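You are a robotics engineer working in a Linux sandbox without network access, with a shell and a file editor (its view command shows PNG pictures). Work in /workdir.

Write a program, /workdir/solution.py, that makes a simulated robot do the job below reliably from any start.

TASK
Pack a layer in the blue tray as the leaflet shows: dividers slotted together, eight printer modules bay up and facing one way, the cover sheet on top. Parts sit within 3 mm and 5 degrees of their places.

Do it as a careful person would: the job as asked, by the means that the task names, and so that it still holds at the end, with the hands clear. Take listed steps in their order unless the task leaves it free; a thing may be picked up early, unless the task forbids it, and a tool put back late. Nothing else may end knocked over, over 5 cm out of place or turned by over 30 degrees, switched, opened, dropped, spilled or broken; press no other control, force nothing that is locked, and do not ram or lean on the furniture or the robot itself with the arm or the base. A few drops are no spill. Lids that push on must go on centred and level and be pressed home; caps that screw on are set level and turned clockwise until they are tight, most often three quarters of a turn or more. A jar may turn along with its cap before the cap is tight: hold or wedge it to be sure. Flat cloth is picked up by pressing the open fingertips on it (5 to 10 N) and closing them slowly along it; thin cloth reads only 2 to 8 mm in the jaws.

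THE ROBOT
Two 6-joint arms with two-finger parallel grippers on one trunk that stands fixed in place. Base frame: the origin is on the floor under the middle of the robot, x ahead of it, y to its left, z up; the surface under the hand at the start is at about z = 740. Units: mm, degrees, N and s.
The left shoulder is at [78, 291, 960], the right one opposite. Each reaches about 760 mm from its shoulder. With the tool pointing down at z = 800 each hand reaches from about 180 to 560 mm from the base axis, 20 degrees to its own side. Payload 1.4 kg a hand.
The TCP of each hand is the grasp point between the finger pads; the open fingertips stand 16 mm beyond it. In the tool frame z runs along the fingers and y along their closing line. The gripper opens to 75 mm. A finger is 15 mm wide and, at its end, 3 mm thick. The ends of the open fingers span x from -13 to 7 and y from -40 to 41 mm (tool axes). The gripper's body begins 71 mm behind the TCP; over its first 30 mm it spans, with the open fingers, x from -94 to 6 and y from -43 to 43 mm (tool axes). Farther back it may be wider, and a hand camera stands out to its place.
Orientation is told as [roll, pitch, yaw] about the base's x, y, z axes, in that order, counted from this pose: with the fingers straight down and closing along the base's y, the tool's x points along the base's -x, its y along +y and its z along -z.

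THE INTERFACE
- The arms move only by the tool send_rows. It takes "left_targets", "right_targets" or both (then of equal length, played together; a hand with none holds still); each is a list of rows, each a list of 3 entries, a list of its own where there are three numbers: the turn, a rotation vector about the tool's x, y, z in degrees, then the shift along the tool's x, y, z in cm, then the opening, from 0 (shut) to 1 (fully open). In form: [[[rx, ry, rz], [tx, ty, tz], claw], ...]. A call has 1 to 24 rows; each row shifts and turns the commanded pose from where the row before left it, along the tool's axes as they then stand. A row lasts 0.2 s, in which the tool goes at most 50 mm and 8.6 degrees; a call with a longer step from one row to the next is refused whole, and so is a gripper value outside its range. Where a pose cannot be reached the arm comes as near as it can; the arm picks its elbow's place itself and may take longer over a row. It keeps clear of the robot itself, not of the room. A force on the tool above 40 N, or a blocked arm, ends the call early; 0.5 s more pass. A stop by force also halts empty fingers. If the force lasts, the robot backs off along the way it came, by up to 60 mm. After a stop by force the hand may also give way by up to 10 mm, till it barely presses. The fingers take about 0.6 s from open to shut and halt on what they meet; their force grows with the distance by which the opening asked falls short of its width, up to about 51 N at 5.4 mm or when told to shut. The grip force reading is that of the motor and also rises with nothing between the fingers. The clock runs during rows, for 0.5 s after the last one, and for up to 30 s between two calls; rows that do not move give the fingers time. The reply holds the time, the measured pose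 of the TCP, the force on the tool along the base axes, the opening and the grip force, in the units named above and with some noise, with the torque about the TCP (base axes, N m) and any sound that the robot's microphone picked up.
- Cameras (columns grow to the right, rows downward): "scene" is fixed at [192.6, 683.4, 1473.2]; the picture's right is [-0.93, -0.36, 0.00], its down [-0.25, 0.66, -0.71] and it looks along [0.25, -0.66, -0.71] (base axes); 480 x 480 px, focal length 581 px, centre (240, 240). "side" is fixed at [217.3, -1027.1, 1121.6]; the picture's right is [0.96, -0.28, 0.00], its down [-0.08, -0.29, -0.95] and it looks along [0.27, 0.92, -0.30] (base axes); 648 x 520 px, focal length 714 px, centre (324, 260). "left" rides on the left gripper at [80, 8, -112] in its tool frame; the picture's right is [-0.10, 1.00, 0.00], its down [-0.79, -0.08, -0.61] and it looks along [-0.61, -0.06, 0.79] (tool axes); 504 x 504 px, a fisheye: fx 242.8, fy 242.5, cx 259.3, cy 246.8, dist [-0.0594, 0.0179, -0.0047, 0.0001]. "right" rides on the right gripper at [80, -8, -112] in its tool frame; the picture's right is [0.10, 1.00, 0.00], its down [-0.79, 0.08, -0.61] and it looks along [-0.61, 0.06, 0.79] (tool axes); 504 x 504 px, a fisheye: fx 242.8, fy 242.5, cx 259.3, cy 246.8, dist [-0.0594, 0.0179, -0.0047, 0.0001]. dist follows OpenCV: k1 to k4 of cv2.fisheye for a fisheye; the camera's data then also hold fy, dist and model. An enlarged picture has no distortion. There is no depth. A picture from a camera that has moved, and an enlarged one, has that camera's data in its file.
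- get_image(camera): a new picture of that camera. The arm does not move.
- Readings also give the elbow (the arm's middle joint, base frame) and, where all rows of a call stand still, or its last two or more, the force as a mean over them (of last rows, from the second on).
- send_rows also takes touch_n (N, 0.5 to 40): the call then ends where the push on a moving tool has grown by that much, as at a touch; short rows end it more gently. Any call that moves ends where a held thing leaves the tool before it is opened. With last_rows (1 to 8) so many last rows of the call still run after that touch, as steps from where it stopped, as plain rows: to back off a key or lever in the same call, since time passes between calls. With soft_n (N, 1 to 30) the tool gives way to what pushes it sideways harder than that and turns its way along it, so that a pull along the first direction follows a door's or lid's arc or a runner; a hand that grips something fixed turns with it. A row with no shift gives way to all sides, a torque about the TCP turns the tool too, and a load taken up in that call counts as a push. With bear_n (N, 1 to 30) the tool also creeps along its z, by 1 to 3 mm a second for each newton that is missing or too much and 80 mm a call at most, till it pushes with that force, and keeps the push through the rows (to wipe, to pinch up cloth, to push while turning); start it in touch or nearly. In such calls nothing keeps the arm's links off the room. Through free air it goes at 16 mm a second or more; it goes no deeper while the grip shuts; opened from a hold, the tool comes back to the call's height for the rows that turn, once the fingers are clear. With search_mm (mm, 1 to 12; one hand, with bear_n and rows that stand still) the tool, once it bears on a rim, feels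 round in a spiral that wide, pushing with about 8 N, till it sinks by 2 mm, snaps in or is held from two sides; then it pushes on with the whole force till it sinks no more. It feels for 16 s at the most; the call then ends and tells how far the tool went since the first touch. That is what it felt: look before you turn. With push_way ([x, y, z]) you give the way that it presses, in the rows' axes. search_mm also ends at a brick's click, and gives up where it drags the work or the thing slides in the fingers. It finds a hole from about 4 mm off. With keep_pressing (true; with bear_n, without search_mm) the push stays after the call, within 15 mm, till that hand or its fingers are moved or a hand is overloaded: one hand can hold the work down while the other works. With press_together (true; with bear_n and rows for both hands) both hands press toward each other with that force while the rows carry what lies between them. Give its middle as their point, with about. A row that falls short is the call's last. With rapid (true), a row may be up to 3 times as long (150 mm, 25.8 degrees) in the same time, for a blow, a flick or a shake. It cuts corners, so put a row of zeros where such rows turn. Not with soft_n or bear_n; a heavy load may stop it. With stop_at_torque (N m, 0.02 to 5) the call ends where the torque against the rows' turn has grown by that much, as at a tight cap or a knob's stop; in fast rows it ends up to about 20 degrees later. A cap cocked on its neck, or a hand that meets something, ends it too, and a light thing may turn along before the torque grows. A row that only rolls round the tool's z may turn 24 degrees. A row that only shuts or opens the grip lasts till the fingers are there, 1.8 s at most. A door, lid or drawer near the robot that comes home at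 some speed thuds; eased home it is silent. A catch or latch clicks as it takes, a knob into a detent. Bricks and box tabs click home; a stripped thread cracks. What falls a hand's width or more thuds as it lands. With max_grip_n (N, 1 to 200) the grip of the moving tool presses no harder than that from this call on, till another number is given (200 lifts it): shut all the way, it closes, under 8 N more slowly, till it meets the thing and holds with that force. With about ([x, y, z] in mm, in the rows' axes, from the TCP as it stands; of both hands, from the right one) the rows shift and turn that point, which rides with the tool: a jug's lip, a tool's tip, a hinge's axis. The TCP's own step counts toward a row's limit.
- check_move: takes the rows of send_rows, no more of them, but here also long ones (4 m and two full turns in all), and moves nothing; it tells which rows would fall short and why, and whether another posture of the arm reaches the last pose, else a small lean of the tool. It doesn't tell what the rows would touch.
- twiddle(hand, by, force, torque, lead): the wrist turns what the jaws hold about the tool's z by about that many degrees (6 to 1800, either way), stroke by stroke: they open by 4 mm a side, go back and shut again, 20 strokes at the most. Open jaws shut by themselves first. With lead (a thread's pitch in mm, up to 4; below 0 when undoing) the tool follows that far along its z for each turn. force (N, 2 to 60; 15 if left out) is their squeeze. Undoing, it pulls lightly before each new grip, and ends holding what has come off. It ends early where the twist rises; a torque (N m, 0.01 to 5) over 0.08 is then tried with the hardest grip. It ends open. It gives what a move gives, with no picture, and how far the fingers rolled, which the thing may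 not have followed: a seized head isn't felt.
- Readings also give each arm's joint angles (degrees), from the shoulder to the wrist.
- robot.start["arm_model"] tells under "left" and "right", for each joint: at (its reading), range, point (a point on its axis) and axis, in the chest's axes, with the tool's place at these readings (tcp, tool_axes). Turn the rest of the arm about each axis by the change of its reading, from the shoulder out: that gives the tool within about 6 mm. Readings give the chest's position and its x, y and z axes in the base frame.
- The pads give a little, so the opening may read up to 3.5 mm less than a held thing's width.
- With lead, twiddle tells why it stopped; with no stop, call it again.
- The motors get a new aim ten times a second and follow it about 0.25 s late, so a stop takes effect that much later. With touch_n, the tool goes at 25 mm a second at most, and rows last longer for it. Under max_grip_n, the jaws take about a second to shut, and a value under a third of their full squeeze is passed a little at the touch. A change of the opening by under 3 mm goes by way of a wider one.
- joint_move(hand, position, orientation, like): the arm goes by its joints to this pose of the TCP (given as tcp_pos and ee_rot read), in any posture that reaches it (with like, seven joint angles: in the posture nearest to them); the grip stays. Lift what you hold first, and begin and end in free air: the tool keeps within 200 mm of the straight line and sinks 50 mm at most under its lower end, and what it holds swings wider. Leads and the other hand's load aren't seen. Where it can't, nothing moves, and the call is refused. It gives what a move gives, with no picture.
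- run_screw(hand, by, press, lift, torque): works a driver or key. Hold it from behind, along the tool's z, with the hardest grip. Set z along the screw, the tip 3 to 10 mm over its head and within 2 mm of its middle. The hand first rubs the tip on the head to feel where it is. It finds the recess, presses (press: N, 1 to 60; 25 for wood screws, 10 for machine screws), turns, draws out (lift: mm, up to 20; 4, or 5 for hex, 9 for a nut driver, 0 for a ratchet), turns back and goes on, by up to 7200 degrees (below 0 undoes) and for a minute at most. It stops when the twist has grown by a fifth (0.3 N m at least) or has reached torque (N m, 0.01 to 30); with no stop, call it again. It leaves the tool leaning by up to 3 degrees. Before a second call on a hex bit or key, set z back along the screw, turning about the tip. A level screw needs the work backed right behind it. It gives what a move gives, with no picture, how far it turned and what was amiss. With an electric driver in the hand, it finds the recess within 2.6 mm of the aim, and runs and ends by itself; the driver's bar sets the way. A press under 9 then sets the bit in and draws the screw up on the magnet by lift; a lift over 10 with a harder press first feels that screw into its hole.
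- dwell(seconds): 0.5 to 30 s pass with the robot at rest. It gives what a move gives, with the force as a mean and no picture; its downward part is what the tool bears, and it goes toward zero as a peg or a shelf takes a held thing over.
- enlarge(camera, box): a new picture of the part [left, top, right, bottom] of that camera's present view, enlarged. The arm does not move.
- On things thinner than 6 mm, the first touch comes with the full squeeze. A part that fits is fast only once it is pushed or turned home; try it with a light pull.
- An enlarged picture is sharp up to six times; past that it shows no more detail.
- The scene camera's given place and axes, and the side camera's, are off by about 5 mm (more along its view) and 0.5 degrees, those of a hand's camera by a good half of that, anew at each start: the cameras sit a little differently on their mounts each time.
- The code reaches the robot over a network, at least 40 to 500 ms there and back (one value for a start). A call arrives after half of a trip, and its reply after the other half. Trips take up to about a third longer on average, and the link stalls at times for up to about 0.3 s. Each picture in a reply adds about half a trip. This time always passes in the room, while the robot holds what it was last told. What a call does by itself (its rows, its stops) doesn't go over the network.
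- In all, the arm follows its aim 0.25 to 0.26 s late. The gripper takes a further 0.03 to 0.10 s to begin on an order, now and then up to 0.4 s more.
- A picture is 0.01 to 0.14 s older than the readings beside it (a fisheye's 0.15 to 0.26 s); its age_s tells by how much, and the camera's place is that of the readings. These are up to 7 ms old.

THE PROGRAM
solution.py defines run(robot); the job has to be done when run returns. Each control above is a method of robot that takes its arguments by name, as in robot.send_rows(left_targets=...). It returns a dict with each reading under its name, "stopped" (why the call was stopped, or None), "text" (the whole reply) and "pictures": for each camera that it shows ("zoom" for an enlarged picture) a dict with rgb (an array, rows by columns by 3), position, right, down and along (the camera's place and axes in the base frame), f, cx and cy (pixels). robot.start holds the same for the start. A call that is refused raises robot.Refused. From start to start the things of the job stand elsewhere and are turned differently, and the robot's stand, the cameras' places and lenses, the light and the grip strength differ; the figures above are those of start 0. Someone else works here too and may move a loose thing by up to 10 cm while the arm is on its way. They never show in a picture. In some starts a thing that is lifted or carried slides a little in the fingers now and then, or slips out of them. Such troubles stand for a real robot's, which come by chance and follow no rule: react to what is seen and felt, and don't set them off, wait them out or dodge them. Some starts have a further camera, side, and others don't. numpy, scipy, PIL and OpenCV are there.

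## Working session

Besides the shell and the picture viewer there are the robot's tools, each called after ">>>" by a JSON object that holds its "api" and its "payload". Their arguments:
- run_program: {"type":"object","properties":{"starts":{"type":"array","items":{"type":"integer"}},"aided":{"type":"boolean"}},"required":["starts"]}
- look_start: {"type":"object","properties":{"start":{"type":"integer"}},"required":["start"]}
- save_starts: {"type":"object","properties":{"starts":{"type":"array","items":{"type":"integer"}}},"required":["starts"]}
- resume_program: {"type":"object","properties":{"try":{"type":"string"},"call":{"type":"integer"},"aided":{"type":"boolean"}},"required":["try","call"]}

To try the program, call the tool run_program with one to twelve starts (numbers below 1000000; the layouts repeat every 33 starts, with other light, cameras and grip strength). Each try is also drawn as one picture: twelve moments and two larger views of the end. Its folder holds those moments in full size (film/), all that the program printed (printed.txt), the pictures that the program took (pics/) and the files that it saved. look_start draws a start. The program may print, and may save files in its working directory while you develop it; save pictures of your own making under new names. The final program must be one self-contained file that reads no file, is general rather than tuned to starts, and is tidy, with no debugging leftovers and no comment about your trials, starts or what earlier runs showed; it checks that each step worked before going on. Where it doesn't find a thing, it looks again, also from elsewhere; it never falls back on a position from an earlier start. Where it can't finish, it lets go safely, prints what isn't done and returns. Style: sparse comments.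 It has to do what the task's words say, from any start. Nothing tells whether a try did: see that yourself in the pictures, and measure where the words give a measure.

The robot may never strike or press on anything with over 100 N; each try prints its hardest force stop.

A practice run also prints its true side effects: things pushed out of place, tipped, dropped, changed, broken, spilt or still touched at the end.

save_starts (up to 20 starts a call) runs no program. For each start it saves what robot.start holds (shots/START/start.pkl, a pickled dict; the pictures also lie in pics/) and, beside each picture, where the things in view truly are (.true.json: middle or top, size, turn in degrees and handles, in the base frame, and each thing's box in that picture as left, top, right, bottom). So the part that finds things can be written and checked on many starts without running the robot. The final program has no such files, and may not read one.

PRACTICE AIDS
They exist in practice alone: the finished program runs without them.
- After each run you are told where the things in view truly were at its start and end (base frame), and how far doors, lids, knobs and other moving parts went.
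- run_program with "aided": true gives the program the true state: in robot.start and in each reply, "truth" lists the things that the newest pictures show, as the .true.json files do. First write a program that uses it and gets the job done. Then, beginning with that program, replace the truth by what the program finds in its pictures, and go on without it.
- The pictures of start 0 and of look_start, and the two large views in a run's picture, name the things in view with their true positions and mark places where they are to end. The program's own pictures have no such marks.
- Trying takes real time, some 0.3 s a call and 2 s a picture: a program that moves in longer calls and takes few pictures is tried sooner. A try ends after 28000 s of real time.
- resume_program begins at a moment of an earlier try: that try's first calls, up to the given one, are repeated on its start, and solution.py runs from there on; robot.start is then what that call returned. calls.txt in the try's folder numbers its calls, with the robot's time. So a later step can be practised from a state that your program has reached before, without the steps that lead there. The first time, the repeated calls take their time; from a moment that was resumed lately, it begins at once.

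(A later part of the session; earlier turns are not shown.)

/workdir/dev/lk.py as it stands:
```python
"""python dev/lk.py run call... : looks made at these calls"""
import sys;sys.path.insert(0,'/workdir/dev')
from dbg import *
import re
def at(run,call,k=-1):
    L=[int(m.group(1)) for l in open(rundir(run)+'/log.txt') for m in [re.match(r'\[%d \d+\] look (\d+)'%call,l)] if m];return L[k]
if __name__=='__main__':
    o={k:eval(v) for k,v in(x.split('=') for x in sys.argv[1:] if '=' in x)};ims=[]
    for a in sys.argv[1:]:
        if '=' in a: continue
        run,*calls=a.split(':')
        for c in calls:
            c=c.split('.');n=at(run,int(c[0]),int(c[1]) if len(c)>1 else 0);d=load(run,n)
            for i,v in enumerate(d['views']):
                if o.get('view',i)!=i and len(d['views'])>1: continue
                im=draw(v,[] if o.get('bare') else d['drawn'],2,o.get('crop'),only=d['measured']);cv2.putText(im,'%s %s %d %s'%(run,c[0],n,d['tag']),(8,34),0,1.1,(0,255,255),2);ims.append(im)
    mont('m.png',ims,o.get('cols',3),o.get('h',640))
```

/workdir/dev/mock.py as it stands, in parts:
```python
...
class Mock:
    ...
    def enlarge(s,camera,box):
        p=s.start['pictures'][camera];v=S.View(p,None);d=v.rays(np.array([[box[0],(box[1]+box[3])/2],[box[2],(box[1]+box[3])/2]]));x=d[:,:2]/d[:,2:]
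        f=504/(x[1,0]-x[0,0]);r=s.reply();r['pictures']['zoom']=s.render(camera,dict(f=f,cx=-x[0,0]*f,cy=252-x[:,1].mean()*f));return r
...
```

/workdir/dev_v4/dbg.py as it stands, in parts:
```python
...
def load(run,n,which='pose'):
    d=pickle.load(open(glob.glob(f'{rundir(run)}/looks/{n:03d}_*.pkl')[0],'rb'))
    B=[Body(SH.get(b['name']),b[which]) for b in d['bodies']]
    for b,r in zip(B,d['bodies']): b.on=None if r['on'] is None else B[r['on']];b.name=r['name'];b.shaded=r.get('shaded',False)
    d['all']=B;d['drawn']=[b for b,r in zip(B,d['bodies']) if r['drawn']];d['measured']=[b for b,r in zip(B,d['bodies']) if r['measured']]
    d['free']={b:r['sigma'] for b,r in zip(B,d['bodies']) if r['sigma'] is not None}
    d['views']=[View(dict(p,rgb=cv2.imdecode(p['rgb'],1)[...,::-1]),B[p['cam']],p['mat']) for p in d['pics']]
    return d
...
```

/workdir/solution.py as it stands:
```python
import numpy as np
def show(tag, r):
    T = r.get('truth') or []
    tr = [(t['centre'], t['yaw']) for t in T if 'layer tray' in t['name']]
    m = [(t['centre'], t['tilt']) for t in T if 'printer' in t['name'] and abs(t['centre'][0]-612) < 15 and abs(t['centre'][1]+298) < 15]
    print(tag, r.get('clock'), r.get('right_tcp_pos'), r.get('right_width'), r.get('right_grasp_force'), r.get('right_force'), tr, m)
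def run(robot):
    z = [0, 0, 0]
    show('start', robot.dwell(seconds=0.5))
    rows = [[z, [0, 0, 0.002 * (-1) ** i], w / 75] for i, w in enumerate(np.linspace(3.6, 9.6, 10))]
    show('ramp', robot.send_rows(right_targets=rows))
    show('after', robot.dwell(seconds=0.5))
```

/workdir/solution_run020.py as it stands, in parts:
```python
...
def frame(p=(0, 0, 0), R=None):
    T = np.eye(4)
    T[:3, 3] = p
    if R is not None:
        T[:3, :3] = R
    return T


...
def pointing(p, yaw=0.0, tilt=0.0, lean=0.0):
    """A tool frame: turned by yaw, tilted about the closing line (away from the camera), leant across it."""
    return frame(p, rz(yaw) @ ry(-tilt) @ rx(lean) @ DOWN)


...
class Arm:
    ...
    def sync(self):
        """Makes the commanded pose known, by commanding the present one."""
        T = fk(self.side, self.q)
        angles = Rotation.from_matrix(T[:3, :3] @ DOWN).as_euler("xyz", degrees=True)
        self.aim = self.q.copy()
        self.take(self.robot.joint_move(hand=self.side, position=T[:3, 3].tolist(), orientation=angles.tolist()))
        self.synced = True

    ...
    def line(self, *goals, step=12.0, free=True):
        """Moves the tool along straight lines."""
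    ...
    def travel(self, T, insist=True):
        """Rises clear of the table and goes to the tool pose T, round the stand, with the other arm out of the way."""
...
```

View /workdir/m.png

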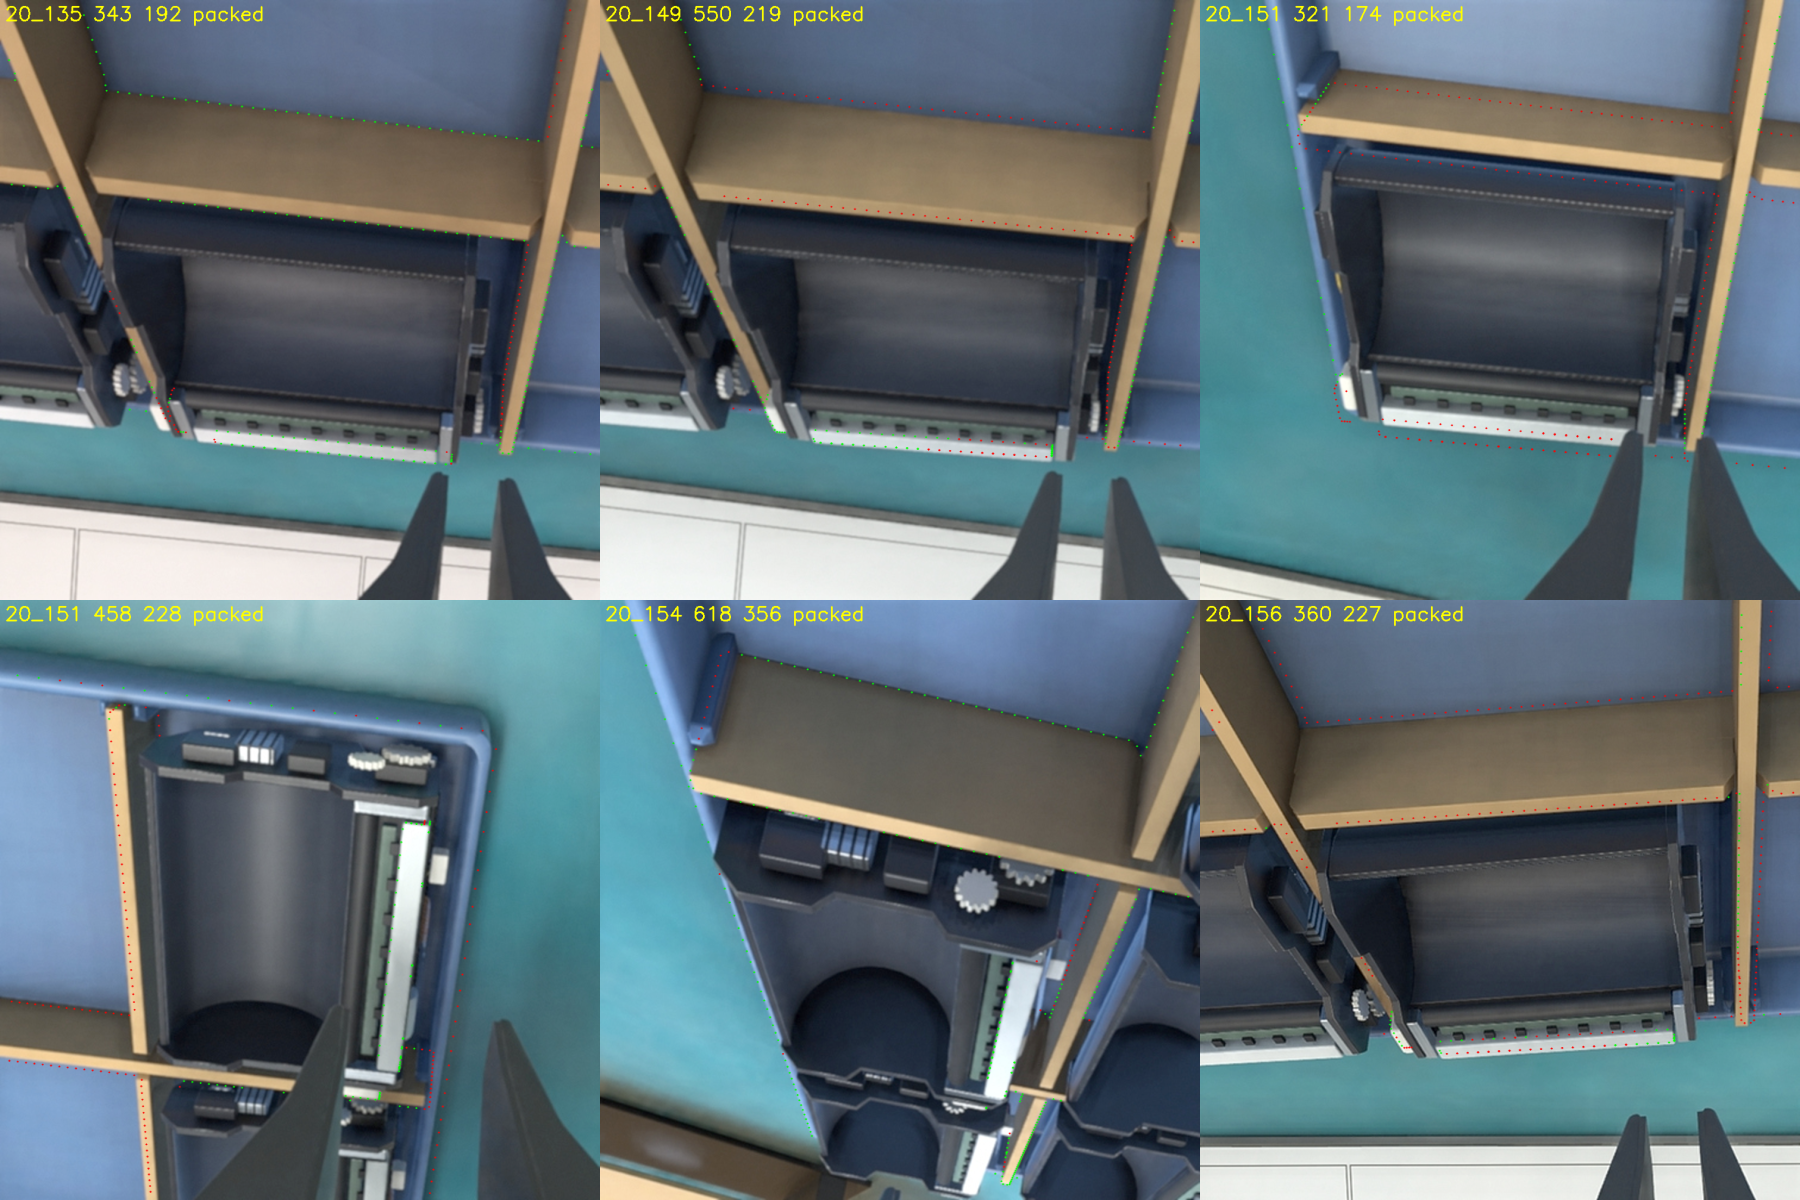

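```bash
cd /workdir && python - <<'E'
import sys;sys.path.insert(0,'/workdir/dev')
from lk import *
for run,c in (('20_151',321),('20_149',550),('20_151',458),('20_156',360),('20_135',343),('20_149',433)):
    d=load(run,at(run,c,0))
    for p in d['pics']: print(run,c,np.array(p['position']),np.array(p['along']).round(3)*100,p.get('age_s'),round(p['f']),round(p['cx']),round(p['cy']))
E
sed -n '315,322p' runs/020_start151/calls.txt; python dev/lk.py 20_151:321:458 cols=2 h=700
```

```text
20_151 321 [ 439.  -406.7  924.5] [ 73.7  14.  -66.2] 0.197 243 259 247
20_151 321 [ 439.1 -406.4  924.5] [ 73.6  14.  -66.2] 0.186 765 380 466
20_149 550 [ 467.2 -289.7  877.9] [ 89.4  19.9 -40.2] 0.242 243 259 247
20_149 550 [ 467.3 -289.7  878. ] [ 89.4  19.9 -40.1] 0.24 680 404 502
20_151 458 [545.5 -85.5 948. ] [  7.3 -57.9 -81.2] 0.175 243 259 247
20_151 458 [545.6 -85.5 948.1] [  7.4 -57.9 -81.2] 0.188 788 339 451
20_156 360 [343.2 -57.6 891.2] [ 92.7   5.9 -37.1] 0.206 243 259 247
20_156 360 [343.2 -57.6 891.4] [ 92.7   5.9 -37.1] 0.206 723 388 519
20_135 343 [ 463.2 -152.1  882. ] [ 87.7  20.5 -43.5] 0.206 243 259 247
20_135 343 [ 463.2 -152.1  882. ] [ 87.7  20.5 -43.5] 0.202 691 400 492
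20_149 433 [ 469.7 -295.7  883.6] [ 90.4  18.7 -38.4] 0.25 243 259 247
20_149 433 [ 469.7 -295.7  883.7] [ 90.4  18.7 -38.4] 0.224 684 383 537
315 441.9 s enlarge
316 443.9 s send_rows
317 445.7 s send_rows
318 447.6 s send_rows
319 449.6 s send_rows
320 449.7 s get_image
321 449.9 s enlarge
322 457.4 s send_rows
```

View /workdir/m.png

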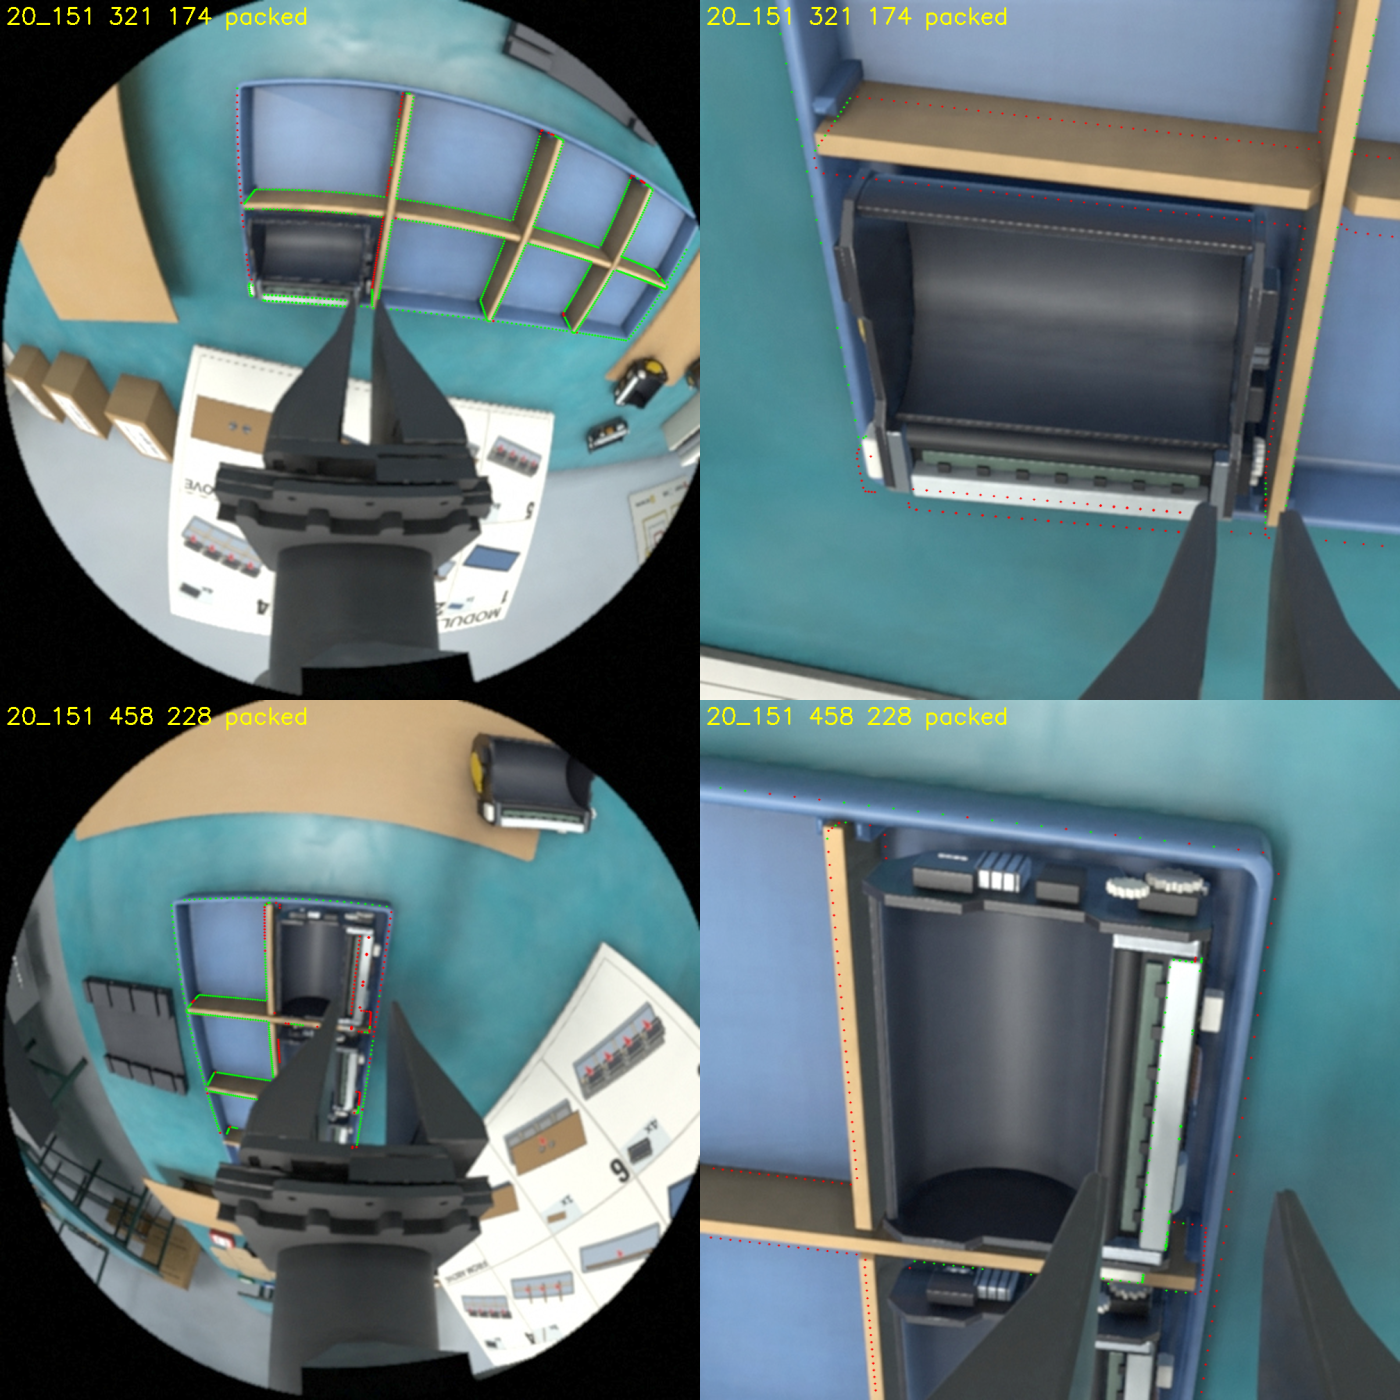

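```bash
cd /workdir && cat build.py && cat > dev/x9.py <<'E'
def run(robot):
    import time
    job = Job(robot); arm = job.right
    for a in job.arms: a.sync()
    for base in (pointing([540, -330, 830], 0, 10), pointing([450, -100, 830], -80, 10)):
        arm.travel(base)
        for d, step in (((0, 0, 14), 5), ((0, 0, 25), 12), ((0, 0, -24), 6), ((0, 3, 0), 12), ((-30, 0, 40), 12), ((30, -80, -40), 30)):
            arm.line(frame(d) @ arm.pose, step=step, free=False)
            ims = []
            for i in range(7):
                ims.append(robot.enlarge(camera='right', box=[180, 40, 330, 50])['pictures']['zoom'])
                if i > 2: time.sleep(0.25)
            g = [cv2.cvtColor(np.asarray(p['rgb']), cv2.COLOR_RGB2GRAY).astype(np.float32) for p in ims]
            w = cv2.createHanningWindow(g[0].shape[::-1], cv2.CV_32F)
            print(d, ' '.join('%.1f,%.1f' % tuple(np.array(cv2.phaseCorrelate(g[-1].copy(), x.copy(), w)[0]) * 200 / ims[0]['f']) for x in g[:-1]))
E
python build.py extra=dev/x9.py; tail -3 solution.py | cut -c1-100
```

```text
"""python build.py [final] [state=path] [extra=file]"""
import sys,re,base64
final='final' in sys.argv;opt=dict(a.split('=') for a in sys.argv[1:] if '=' in a)
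out=[] if final else [open('dev/log.py').read()]
if 'state' in opt: out.append('_STATE = %r\n'%base64.b64encode(open(opt['state'],'rb').read()))
for p in ['kin','vis','shapes','arm','find','eyes','strips','modules','job']+([opt['extra']] if 'extra' in opt else []):
    L=[]
    for l in open(f'dev/{p}.py').read().split('\n'):
        if l.endswith('# dev') and (final or re.match(r'from \w+ import \*',l)): continue
        if l.endswith('  # final'):
            if not final: continue
            l=l[:-9]
        L.append(l)
    out.append('\n'.join(L).strip('\n')+'\n')
open('solution.py','w').write('\n\n'.join(out))
    rows = [[z, [0, 0, 0.002 * (-1) ** i], w / 75] for i, w in enumerate(np.linspace(3.6, 9.6, 10))]
    show('ramp', robot.send_rows(right_targets=rows))
    show('after', robot.dwell(seconds=0.5))Traceback (most recent call last):
  File "/workdir/build.py", line 8, in <module>
    for l in open(f'dev/{p}.py').read().split('\n'):
             ~~~~^^^^^^^^^^^^^^^
FileNotFoundError: [Errno 2] No such file or directory: 'dev/dev/x9.py.py'
```

>>> {"api": "run_program", "payload": {"starts": [151,149], "aided": true}}

```text
start 151: the program ran to its end; ended at 5 s after 3 calls; force stops 0; side effects: none; picture: runs/029_start151/film.png
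truly, at the start (base frame, mm): blue layer tray middle [504.0, -300.0, 751.0], turned -85.0 degrees; long divider middle [390.0, -280.0, 756.0], turned -90.0 degrees; short divider middle [360.0, -280.0, 756.0], turned -90.0 degrees; short divider middle [330.0, -280.0, 756.0], turned -90.0 degrees; short divider middle [300.0, -280.0, 756.0], turned -90.0 degrees; finished printer module middle [308.0, 85.0, 759.0], turned 100.0 degrees; finished printer module middle [304.0, -155.0, 756.0], turned 101.0 degrees; finished printer module middle [568.0, 141.0, 760.0], turned -33.0 degrees; finished printer module middle [365.0, -34.0, 759.0], turned 114.0 degrees; finished printer module middle [511.0, -1.0, 759.0], turned -9.0 degrees; finished printer module middle [346.0, 199.0, 756.0], turned -171.0 degrees; finished printer module middle [759.0, 57.0, 756.0], turned 127.0 degrees; finished printer module middle [621.0, -23.0, 760.0], turned -158.0 degrees; cover sheet middle [448.0, -608.0, 776.0], turned 8.0 degrees; power lead middle [354.0, 400.0, 743.0]; network lead middle [355.0, 290.0, 743.0]
truly, at the end (base frame, mm): blue layer tray middle [504.0, -300.0, 751.0], turned -85.0 degrees; long divider middle [390.0, -280.0, 756.0], turned -90.0 degrees; short divider middle [360.0, -280.0, 756.0], turned -90.0 degrees; short divider middle [330.0, -280.0, 756.0], turned -90.0 degrees; short divider middle [300.0, -280.0, 756.0], turned -90.0 degrees; finished printer module middle [308.0, 85.0, 759.0], turned 100.0 degrees; finished printer module middle [304.0, -155.0, 756.0], turned 101.0 degrees; finished printer module middle [568.0, 141.0, 760.0], turned -33.0 degrees; finished printer module middle [365.0, -34.0, 759.0], turned 114.0 degrees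; finished printer module middle [511.0, -1.0, 759.0], turned -9.0 degrees; finished printer module middle [346.0, 199.0, 756.0], turned -171.0 degrees; finished printer module middle [759.0, 57.0, 756.0], turned 127.0 degrees; finished printer module middle [621.0, -23.0, 760.0], turned -158.0 degrees; cover sheet middle [448.0, -608.0, 776.0], turned 8.0 degrees; power lead middle [354.0, 400.0, 743.0]; network lead middle [355.0, 290.0, 743.0]
start 1.1 [303.0, -299.2, 1009.0] 75.0 0.0 [0.4, 0.7, -0.2] [([504.0, -300.0, 751.0], -85.0)] []
ramp 4.2 [303.0, -299.0, 1009.0] 7.8 0.1 [0.0, -0.2, -0.1] [([504.0, -300.0, 751.0], -85.0)] []
after 5.3 [303.0, -299.0, 1009.0] 7.8 0.1 [0.3, -0.1, 0.6] [([504.0, -300.0, 751.0], -85.0)] []

start 149: the program ran to its end; ended at 5 s after 3 calls; force stops 0; side effects: none; picture: runs/029_start149/film.png
truly, at the start (base frame, mm): blue layer tray middle [608.0, -263.0, 751.0], turned 97.0 degrees; long divider middle [458.0, -277.0, 756.0], turned -99.0 degrees; short divider middle [428.0, -273.0, 756.0], turned -99.0 degrees; short divider middle [398.0, -268.0, 756.0], turned -99.0 degrees; short divider middle [369.0, -263.0, 756.0], turned -99.0 degrees; finished printer module middle [355.0, 159.0, 759.0], turned 177.0 degrees; finished printer module middle [379.0, 34.0, 759.0], turned -93.0 degrees; finished printer module middle [625.0, 260.0, 756.0], turned -145.0 degrees; finished printer module middle [467.0, 34.0, 759.0], turned -89.0 degrees; finished printer module middle [360.0, -129.0, 756.0], turned 43.0 degrees; finished printer module middle [496.0, 187.0, 758.0], turned 123.0 degrees; finished printer module middle [611.0, 102.0, 759.0], turned -52.0 degrees; finished printer module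 middle [744.0, 99.0, 756.0], turned 168.0 degrees; cover sheet middle [608.0, -561.0, 776.0], turned 1.0 degrees; power lead middle [404.0, 450.0, 743.0]; network lead middle [405.0, 340.0, 743.0]
truly, at the end (base frame, mm): blue layer tray middle [608.0, -263.0, 751.0], turned 97.0 degrees; long divider middle [458.0, -277.0, 756.0], turned -99.0 degrees; short divider middle [428.0, -273.0, 756.0], turned -99.0 degrees; short divider middle [398.0, -268.0, 756.0], turned -99.0 degrees; short divider middle [369.0, -263.0, 756.0], turned -99.0 degrees; finished printer module middle [355.0, 159.0, 759.0], turned 177.0 degrees; finished printer module middle [379.0, 34.0, 759.0], turned -93.0 degrees; finished printer module middle [625.0, 260.0, 756.0], turned -145.0 degrees; finished printer module middle [467.0, 34.0, 759.0], turned -89.0 degrees; finished printer module middle [360.0, -129.0, 756.0], turned 43.0 degrees; finished printer module middle [496.0, 187.0, 758.0], turned 123.0 degrees; finished printer module middle [611.0, 102.0, 759.0], turned -52.0 degrees; finished printer module middle [744.0, 99.0, 756.0], turned 168.0 degrees; cover sheet middle [608.0, -561.0, 776.0], turned 1.0 degrees; power lead middle [404.0, 450.0, 743.0]; network lead middle [405.0, 340.0, 743.0]
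start 1.1 [327.2, -219.0, 995.9] 74.8 0.0 [-0.6, 0.2, 0.6] [([608.0, -263.0, 751.0], 97.0)] []
ramp 4.2 [327.3, -219.3, 995.9] 9.3 0.0 [0.1, -1.1, 0.0] [([608.0, -263.0, 751.0], 97.0)] []
after 5.4 [327.3, -219.3, 996.0] 9.3 0.0 [-0.2, -0.3, -0.4] [([608.0, -263.0, 751.0], 97.0)] []
```

```bash
cd /workdir; wc -l dev/*.py; cat build.py; cat dev/kin.py
```

```text
   335 dev/arm.py
    62 dev/ba_mod.py
    32 dev/base0.py
    39 dev/base1.py
    25 dev/cellfit.py
    16 dev/coverfit.py
    46 dev/dbg.py
   173 dev/eyes.py
    74 dev/find.py
    84 dev/fitmod.py
    15 dev/fstat.py
    21 dev/heldfit.py
   202 dev/job.py
    19 dev/k0.py
   200 dev/kin.py
    23 dev/kinerr.py
    34 dev/kinfit.py
     8 dev/layouts.py
    17 dev/lk.py
    90 dev/log.py
    39 dev/loosefit.py
    65 dev/mock.py
   392 dev/modules.py
    16 dev/mv.py
    40 dev/plan0.py
    41 dev/refine.py
    86 dev/shapes.py
    22 dev/stripfit.py
   254 dev/strips.py
    28 dev/survfit.py
    14 dev/t.py
   265 dev/vis.py
    49 dev/x1.py
    18 dev/x3.py
    20 dev/x4.py
    10 dev/x5.py
    16 dev/x6.py
    11 dev/x7.py
    20 dev/x8.py
    15 dev/x9.py
  2936 total
"""python build.py [final] [state=path] [extra=file]"""
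import sys,re,base64
final='final' in sys.argv;opt=dict(a.split('=') for a in sys.argv[1:] if '=' in a)
out=[] if final else [open('dev/log.py').read()]
if 'state' in opt: out.append('_STATE = %r\n'%base64.b64encode(open(opt['state'],'rb').read()))
for p in ['kin','vis','shapes','arm','find','eyes','strips','modules','job']+([opt['extra']] if 'extra' in opt else []):
    L=[]
    for l in open(f'dev/{p}.py').read().split('\n'):
        if l.endswith('# dev') and (final or re.match(r'from \w+ import \*',l)): continue
        if l.endswith('  # final'):
            if not final: continue
            l=l[:-9]
        L.append(l)
    out.append('\n'.join(L).strip('\n')+'\n')
open('solution.py','w').write('\n\n'.join(out))
import collections
import itertools
import math

import numpy as np
import cv2
from scipy.spatial import ConvexHull
from scipy.spatial.transform import Rotation

DOWN = np.diag([-1.0, 1.0, -1.0])


def rx(a):
    c, s = math.cos(math.radians(a)), math.sin(math.radians(a))
    return np.array([[1, 0, 0], [0, c, -s], [0, s, c]])


def ry(a):
    c, s = math.cos(math.radians(a)), math.sin(math.radians(a))
    return np.array([[c, 0, s], [0, 1, 0], [-s, 0, c]])


def rz(a):
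    c, s = math.cos(math.radians(a)), math.sin(math.radians(a))
    return np.array([[c, -s, 0], [s, c, 0], [0, 0, 1]])


def frame(p=(0, 0, 0), R=None):
    T = np.eye(4)
    T[:3, 3] = p
    if R is not None:
        T[:3, :3] = R
    return T


def inv(T):
    return frame(-T[:3, :3].T @ T[:3, 3], T[:3, :3].T)


def apply(T, pts):
    return np.asarray(pts, float) @ T[:3, :3].T + T[:3, 3]


def rotvec(R):
    axis = np.array([R[2, 1] - R[1, 2], R[0, 2] - R[2, 0], R[1, 0] - R[0, 1]]) / 2
    sine, cosine = math.sqrt(axis @ axis), (np.trace(R) - 1) / 2
    if cosine < -0.99:
        return np.degrees(Rotation.from_matrix(R).as_rotvec())
    return axis * math.degrees(math.atan2(sine, cosine) / max(sine, 1e-12))


def turn(v):
    return cv2.Rodrigues(np.radians(np.asarray(v, float)))[0]


def twist(v):
    return frame(v[:3], turn(v[3:]))


def untwist(T):
    return np.r_[T[:3, 3], rotvec(T[:3, :3])]


def adjoint(T):
    """Turns a twist (mm, degrees) in the frame T into one in T's parent."""
    R = T[:3, :3]
    return np.block([[R, np.radians(np.cross(T[:3, 3], R.T)).T], [np.zeros((3, 3)), R]])


def between(A, B, s):
    return frame(A[:3, 3] + s * (B[:3, 3] - A[:3, 3]), A[:3, :3] @ turn(s * rotvec(A[:3, :3].T @ B[:3, :3])))


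def lifted(T, dz):
    return frame([0, 0, dz]) @ T


def level(T, z):
    return frame([T[0, 3], T[1, 3], z], rz(yaw_of(T)))


def pointing(p, yaw=0.0, tilt=0.0, lean=0.0):
    """A tool frame: turned by yaw, tilted about the closing line (away from the camera), leant across it."""
    return frame(p, rz(yaw) @ ry(-tilt) @ rx(lean) @ DOWN)


def box(x, y, z):
    return np.array([(a, b, c) for a in x for b in y for c in z], float)


def ramp(x, low, high):
    return np.clip((x - low) / (high - low), 0, 1)


def wrap(a):
    return (a + 180.0) % 360.0 - 180.0


def yaw_of(T):
    return math.degrees(math.atan2(T[1, 0], T[0, 0]))


def rpy_frame(p, rpy):
    return frame(p, rz(rpy[2]) @ ry(rpy[1]) @ rx(rpy[0]) @ DOWN)


UPPER, FORE, FORE_ANGLE, WRIST = 264.0, math.hypot(245, 60), math.degrees(math.atan2(60, 245)), 74.0
TCP_FROM_WRIST = np.array([44.0, 0.0, 166.3])
Q_LOW = np.array([-110.0, -25, 14, -88, -88, -118])
Q_HIGH = np.array([110.0, 118, 175, 88, 88, 118])


def root(side):
    return np.array([60.0, 300.0 if side == "left" else -300.0, 960.0])


def chain(side, q):
    """Shoulder, elbow, wrist joint, wrist centre and tool frame for joint angles q."""
    R1 = rz(q[0])
    shoulder = root(side) + R1 @ [20.0, 0, 0]
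    elbow = shoulder + R1 @ ry(q[1]) @ [0, 0, UPPER]
    joint4 = elbow + R1 @ ry(q[1] + q[2] - 90) @ [245.0, 0, 60.0]
    R4 = R1 @ ry(q[1] + q[2] + q[3] - 180)
    wrist = joint4 + R4 @ [0, 0, -WRIST]
    R = R4 @ rx(q[4]) @ rz(q[5]) @ DOWN
    return shoulder, elbow, joint4, wrist, frame(wrist + R @ TCP_FROM_WRIST, R)


def fk(side, q):
    return chain(side, q)[4]


def ik(side, T):
    """Joint angles for a tool frame, or None beyond the arm's length; limits are not applied."""
    w = T[:3, 3] - T[:3, :3] @ TCP_FROM_WRIST - root(side)
    q1 = math.degrees(math.atan2(w[1], w[0]))
    M = rz(-q1) @ T[:3, :3] @ DOWN
    pitch = math.atan2(M[0, 2], M[2, 2])
    q5 = -math.degrees(math.asin(max(-1.0, min(1.0, M[1, 2]))))
    q6 = math.degrees(math.atan2(M[1, 0], M[1, 1]))
    r = math.hypot(w[0], w[1]) - 20.0 + WRIST * math.sin(pitch)
    h = w[2] + WRIST * math.cos(pitch)
    c = (r * r + h * h - UPPER ** 2 - FORE ** 2) / (2 * UPPER * FORE)
    if abs(c) > 1:
        return None
    bend = math.acos(c)
    q2 = math.degrees(math.atan2(r, h) - math.atan2(FORE * math.sin(bend), UPPER + FORE * c))
    q3 = math.degrees(bend) + FORE_ANGLE
    return np.array([q1, q2, q3, wrap(math.degrees(pitch) + 180 - q2 - q3), q5, q6])


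def margin(q):
    return -1.0 if q is None else float(min((q - Q_LOW).min(), (Q_HIGH - q).min()))


HAND_BALLS = np.array([(-8, 0, 21, 44), (-21, 0, -24, 71), (-28, 0, -53, 83), (-79, 0, -76, 78), (-44, 0, -170, 77),
                       (84, 0, -129, 36)], float)


def stand_gap(side, T):
    """How far a hand stays outside the zone round the robot's stand in which it would be held back."""
    x, y, z = apply(T, HAND_BALLS[:, :3]).T
    plate = np.array([x - 141, np.abs(y) - 405, z - 851, 777 - z])
    column = np.array([np.hypot(x - root(side)[0], y - root(side)[1]) - 35, z - 980])
    mast = np.array([np.hypot(x, y) - 70])
    gaps = [np.linalg.norm(np.maximum(d, 0), axis=0) + np.minimum(d.max(0), 0) for d in (plate, column, mast)]
    return float((np.min(gaps, 0) - HAND_BALLS[:, 3]).min())


def skeleton(side, q):
    shoulder, elbow, joint4, wrist, T = chain(side, q)
    links = [np.linspace(a, b, 5)[1:] for a, b in ((shoulder, elbow), (elbow, joint4))]
    return np.vstack(links + [apply(T, HAND_BALLS[:, :3])])


def apart(a, b):
    return float(np.linalg.norm(a[:, None] - b, axis=2).min())


def jacobian(side, q):
    """Tool shift (mm) and turn (degrees), base axes, per degree of each joint."""
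    shoulder, elbow, joint4, wrist, T = chain(side, q)
    R1 = rz(q[0])
    R4 = R1 @ ry(q[1] + q[2] + q[3] - 180)
    axes = np.array([[0, 0, 1.0], R1[:, 1], R1[:, 1], R1[:, 1], R4[:, 0], -T[:3, 2]])
    points = np.array([root(side), shoulder, elbow, joint4, wrist, wrist])
    return np.vstack([np.radians(np.cross(axes, T[:3, 3] - points)).T, axes.T])


def read_joints(side, reply):
    """Joint angles, refined with the finer TCP reading."""
    a = reply[side + "_joint angles"]
    s = -1.0 if side == "left" else 1.0
    q = np.array([s * a[0], a[1], a[3], a[4], -s * (a[5] - 90), -s * a[6]])
    T = fk(side, q)
    M = rpy_frame(reply[side + "_tcp_pos"], reply[side + "_ee_rot"])
    w = np.array([0.4] * 3 + [1.0] * 3)
    A = np.vstack([jacobian(side, q) * w[:, None], np.eye(6)])
    b = np.r_[np.r_[M[:3, 3] - T[:3, 3], rotvec(M[:3, :3] @ T[:3, :3].T)] * w, np.zeros(6)]
    return q + np.linalg.lstsq(A, b, rcond=None)[0]
```

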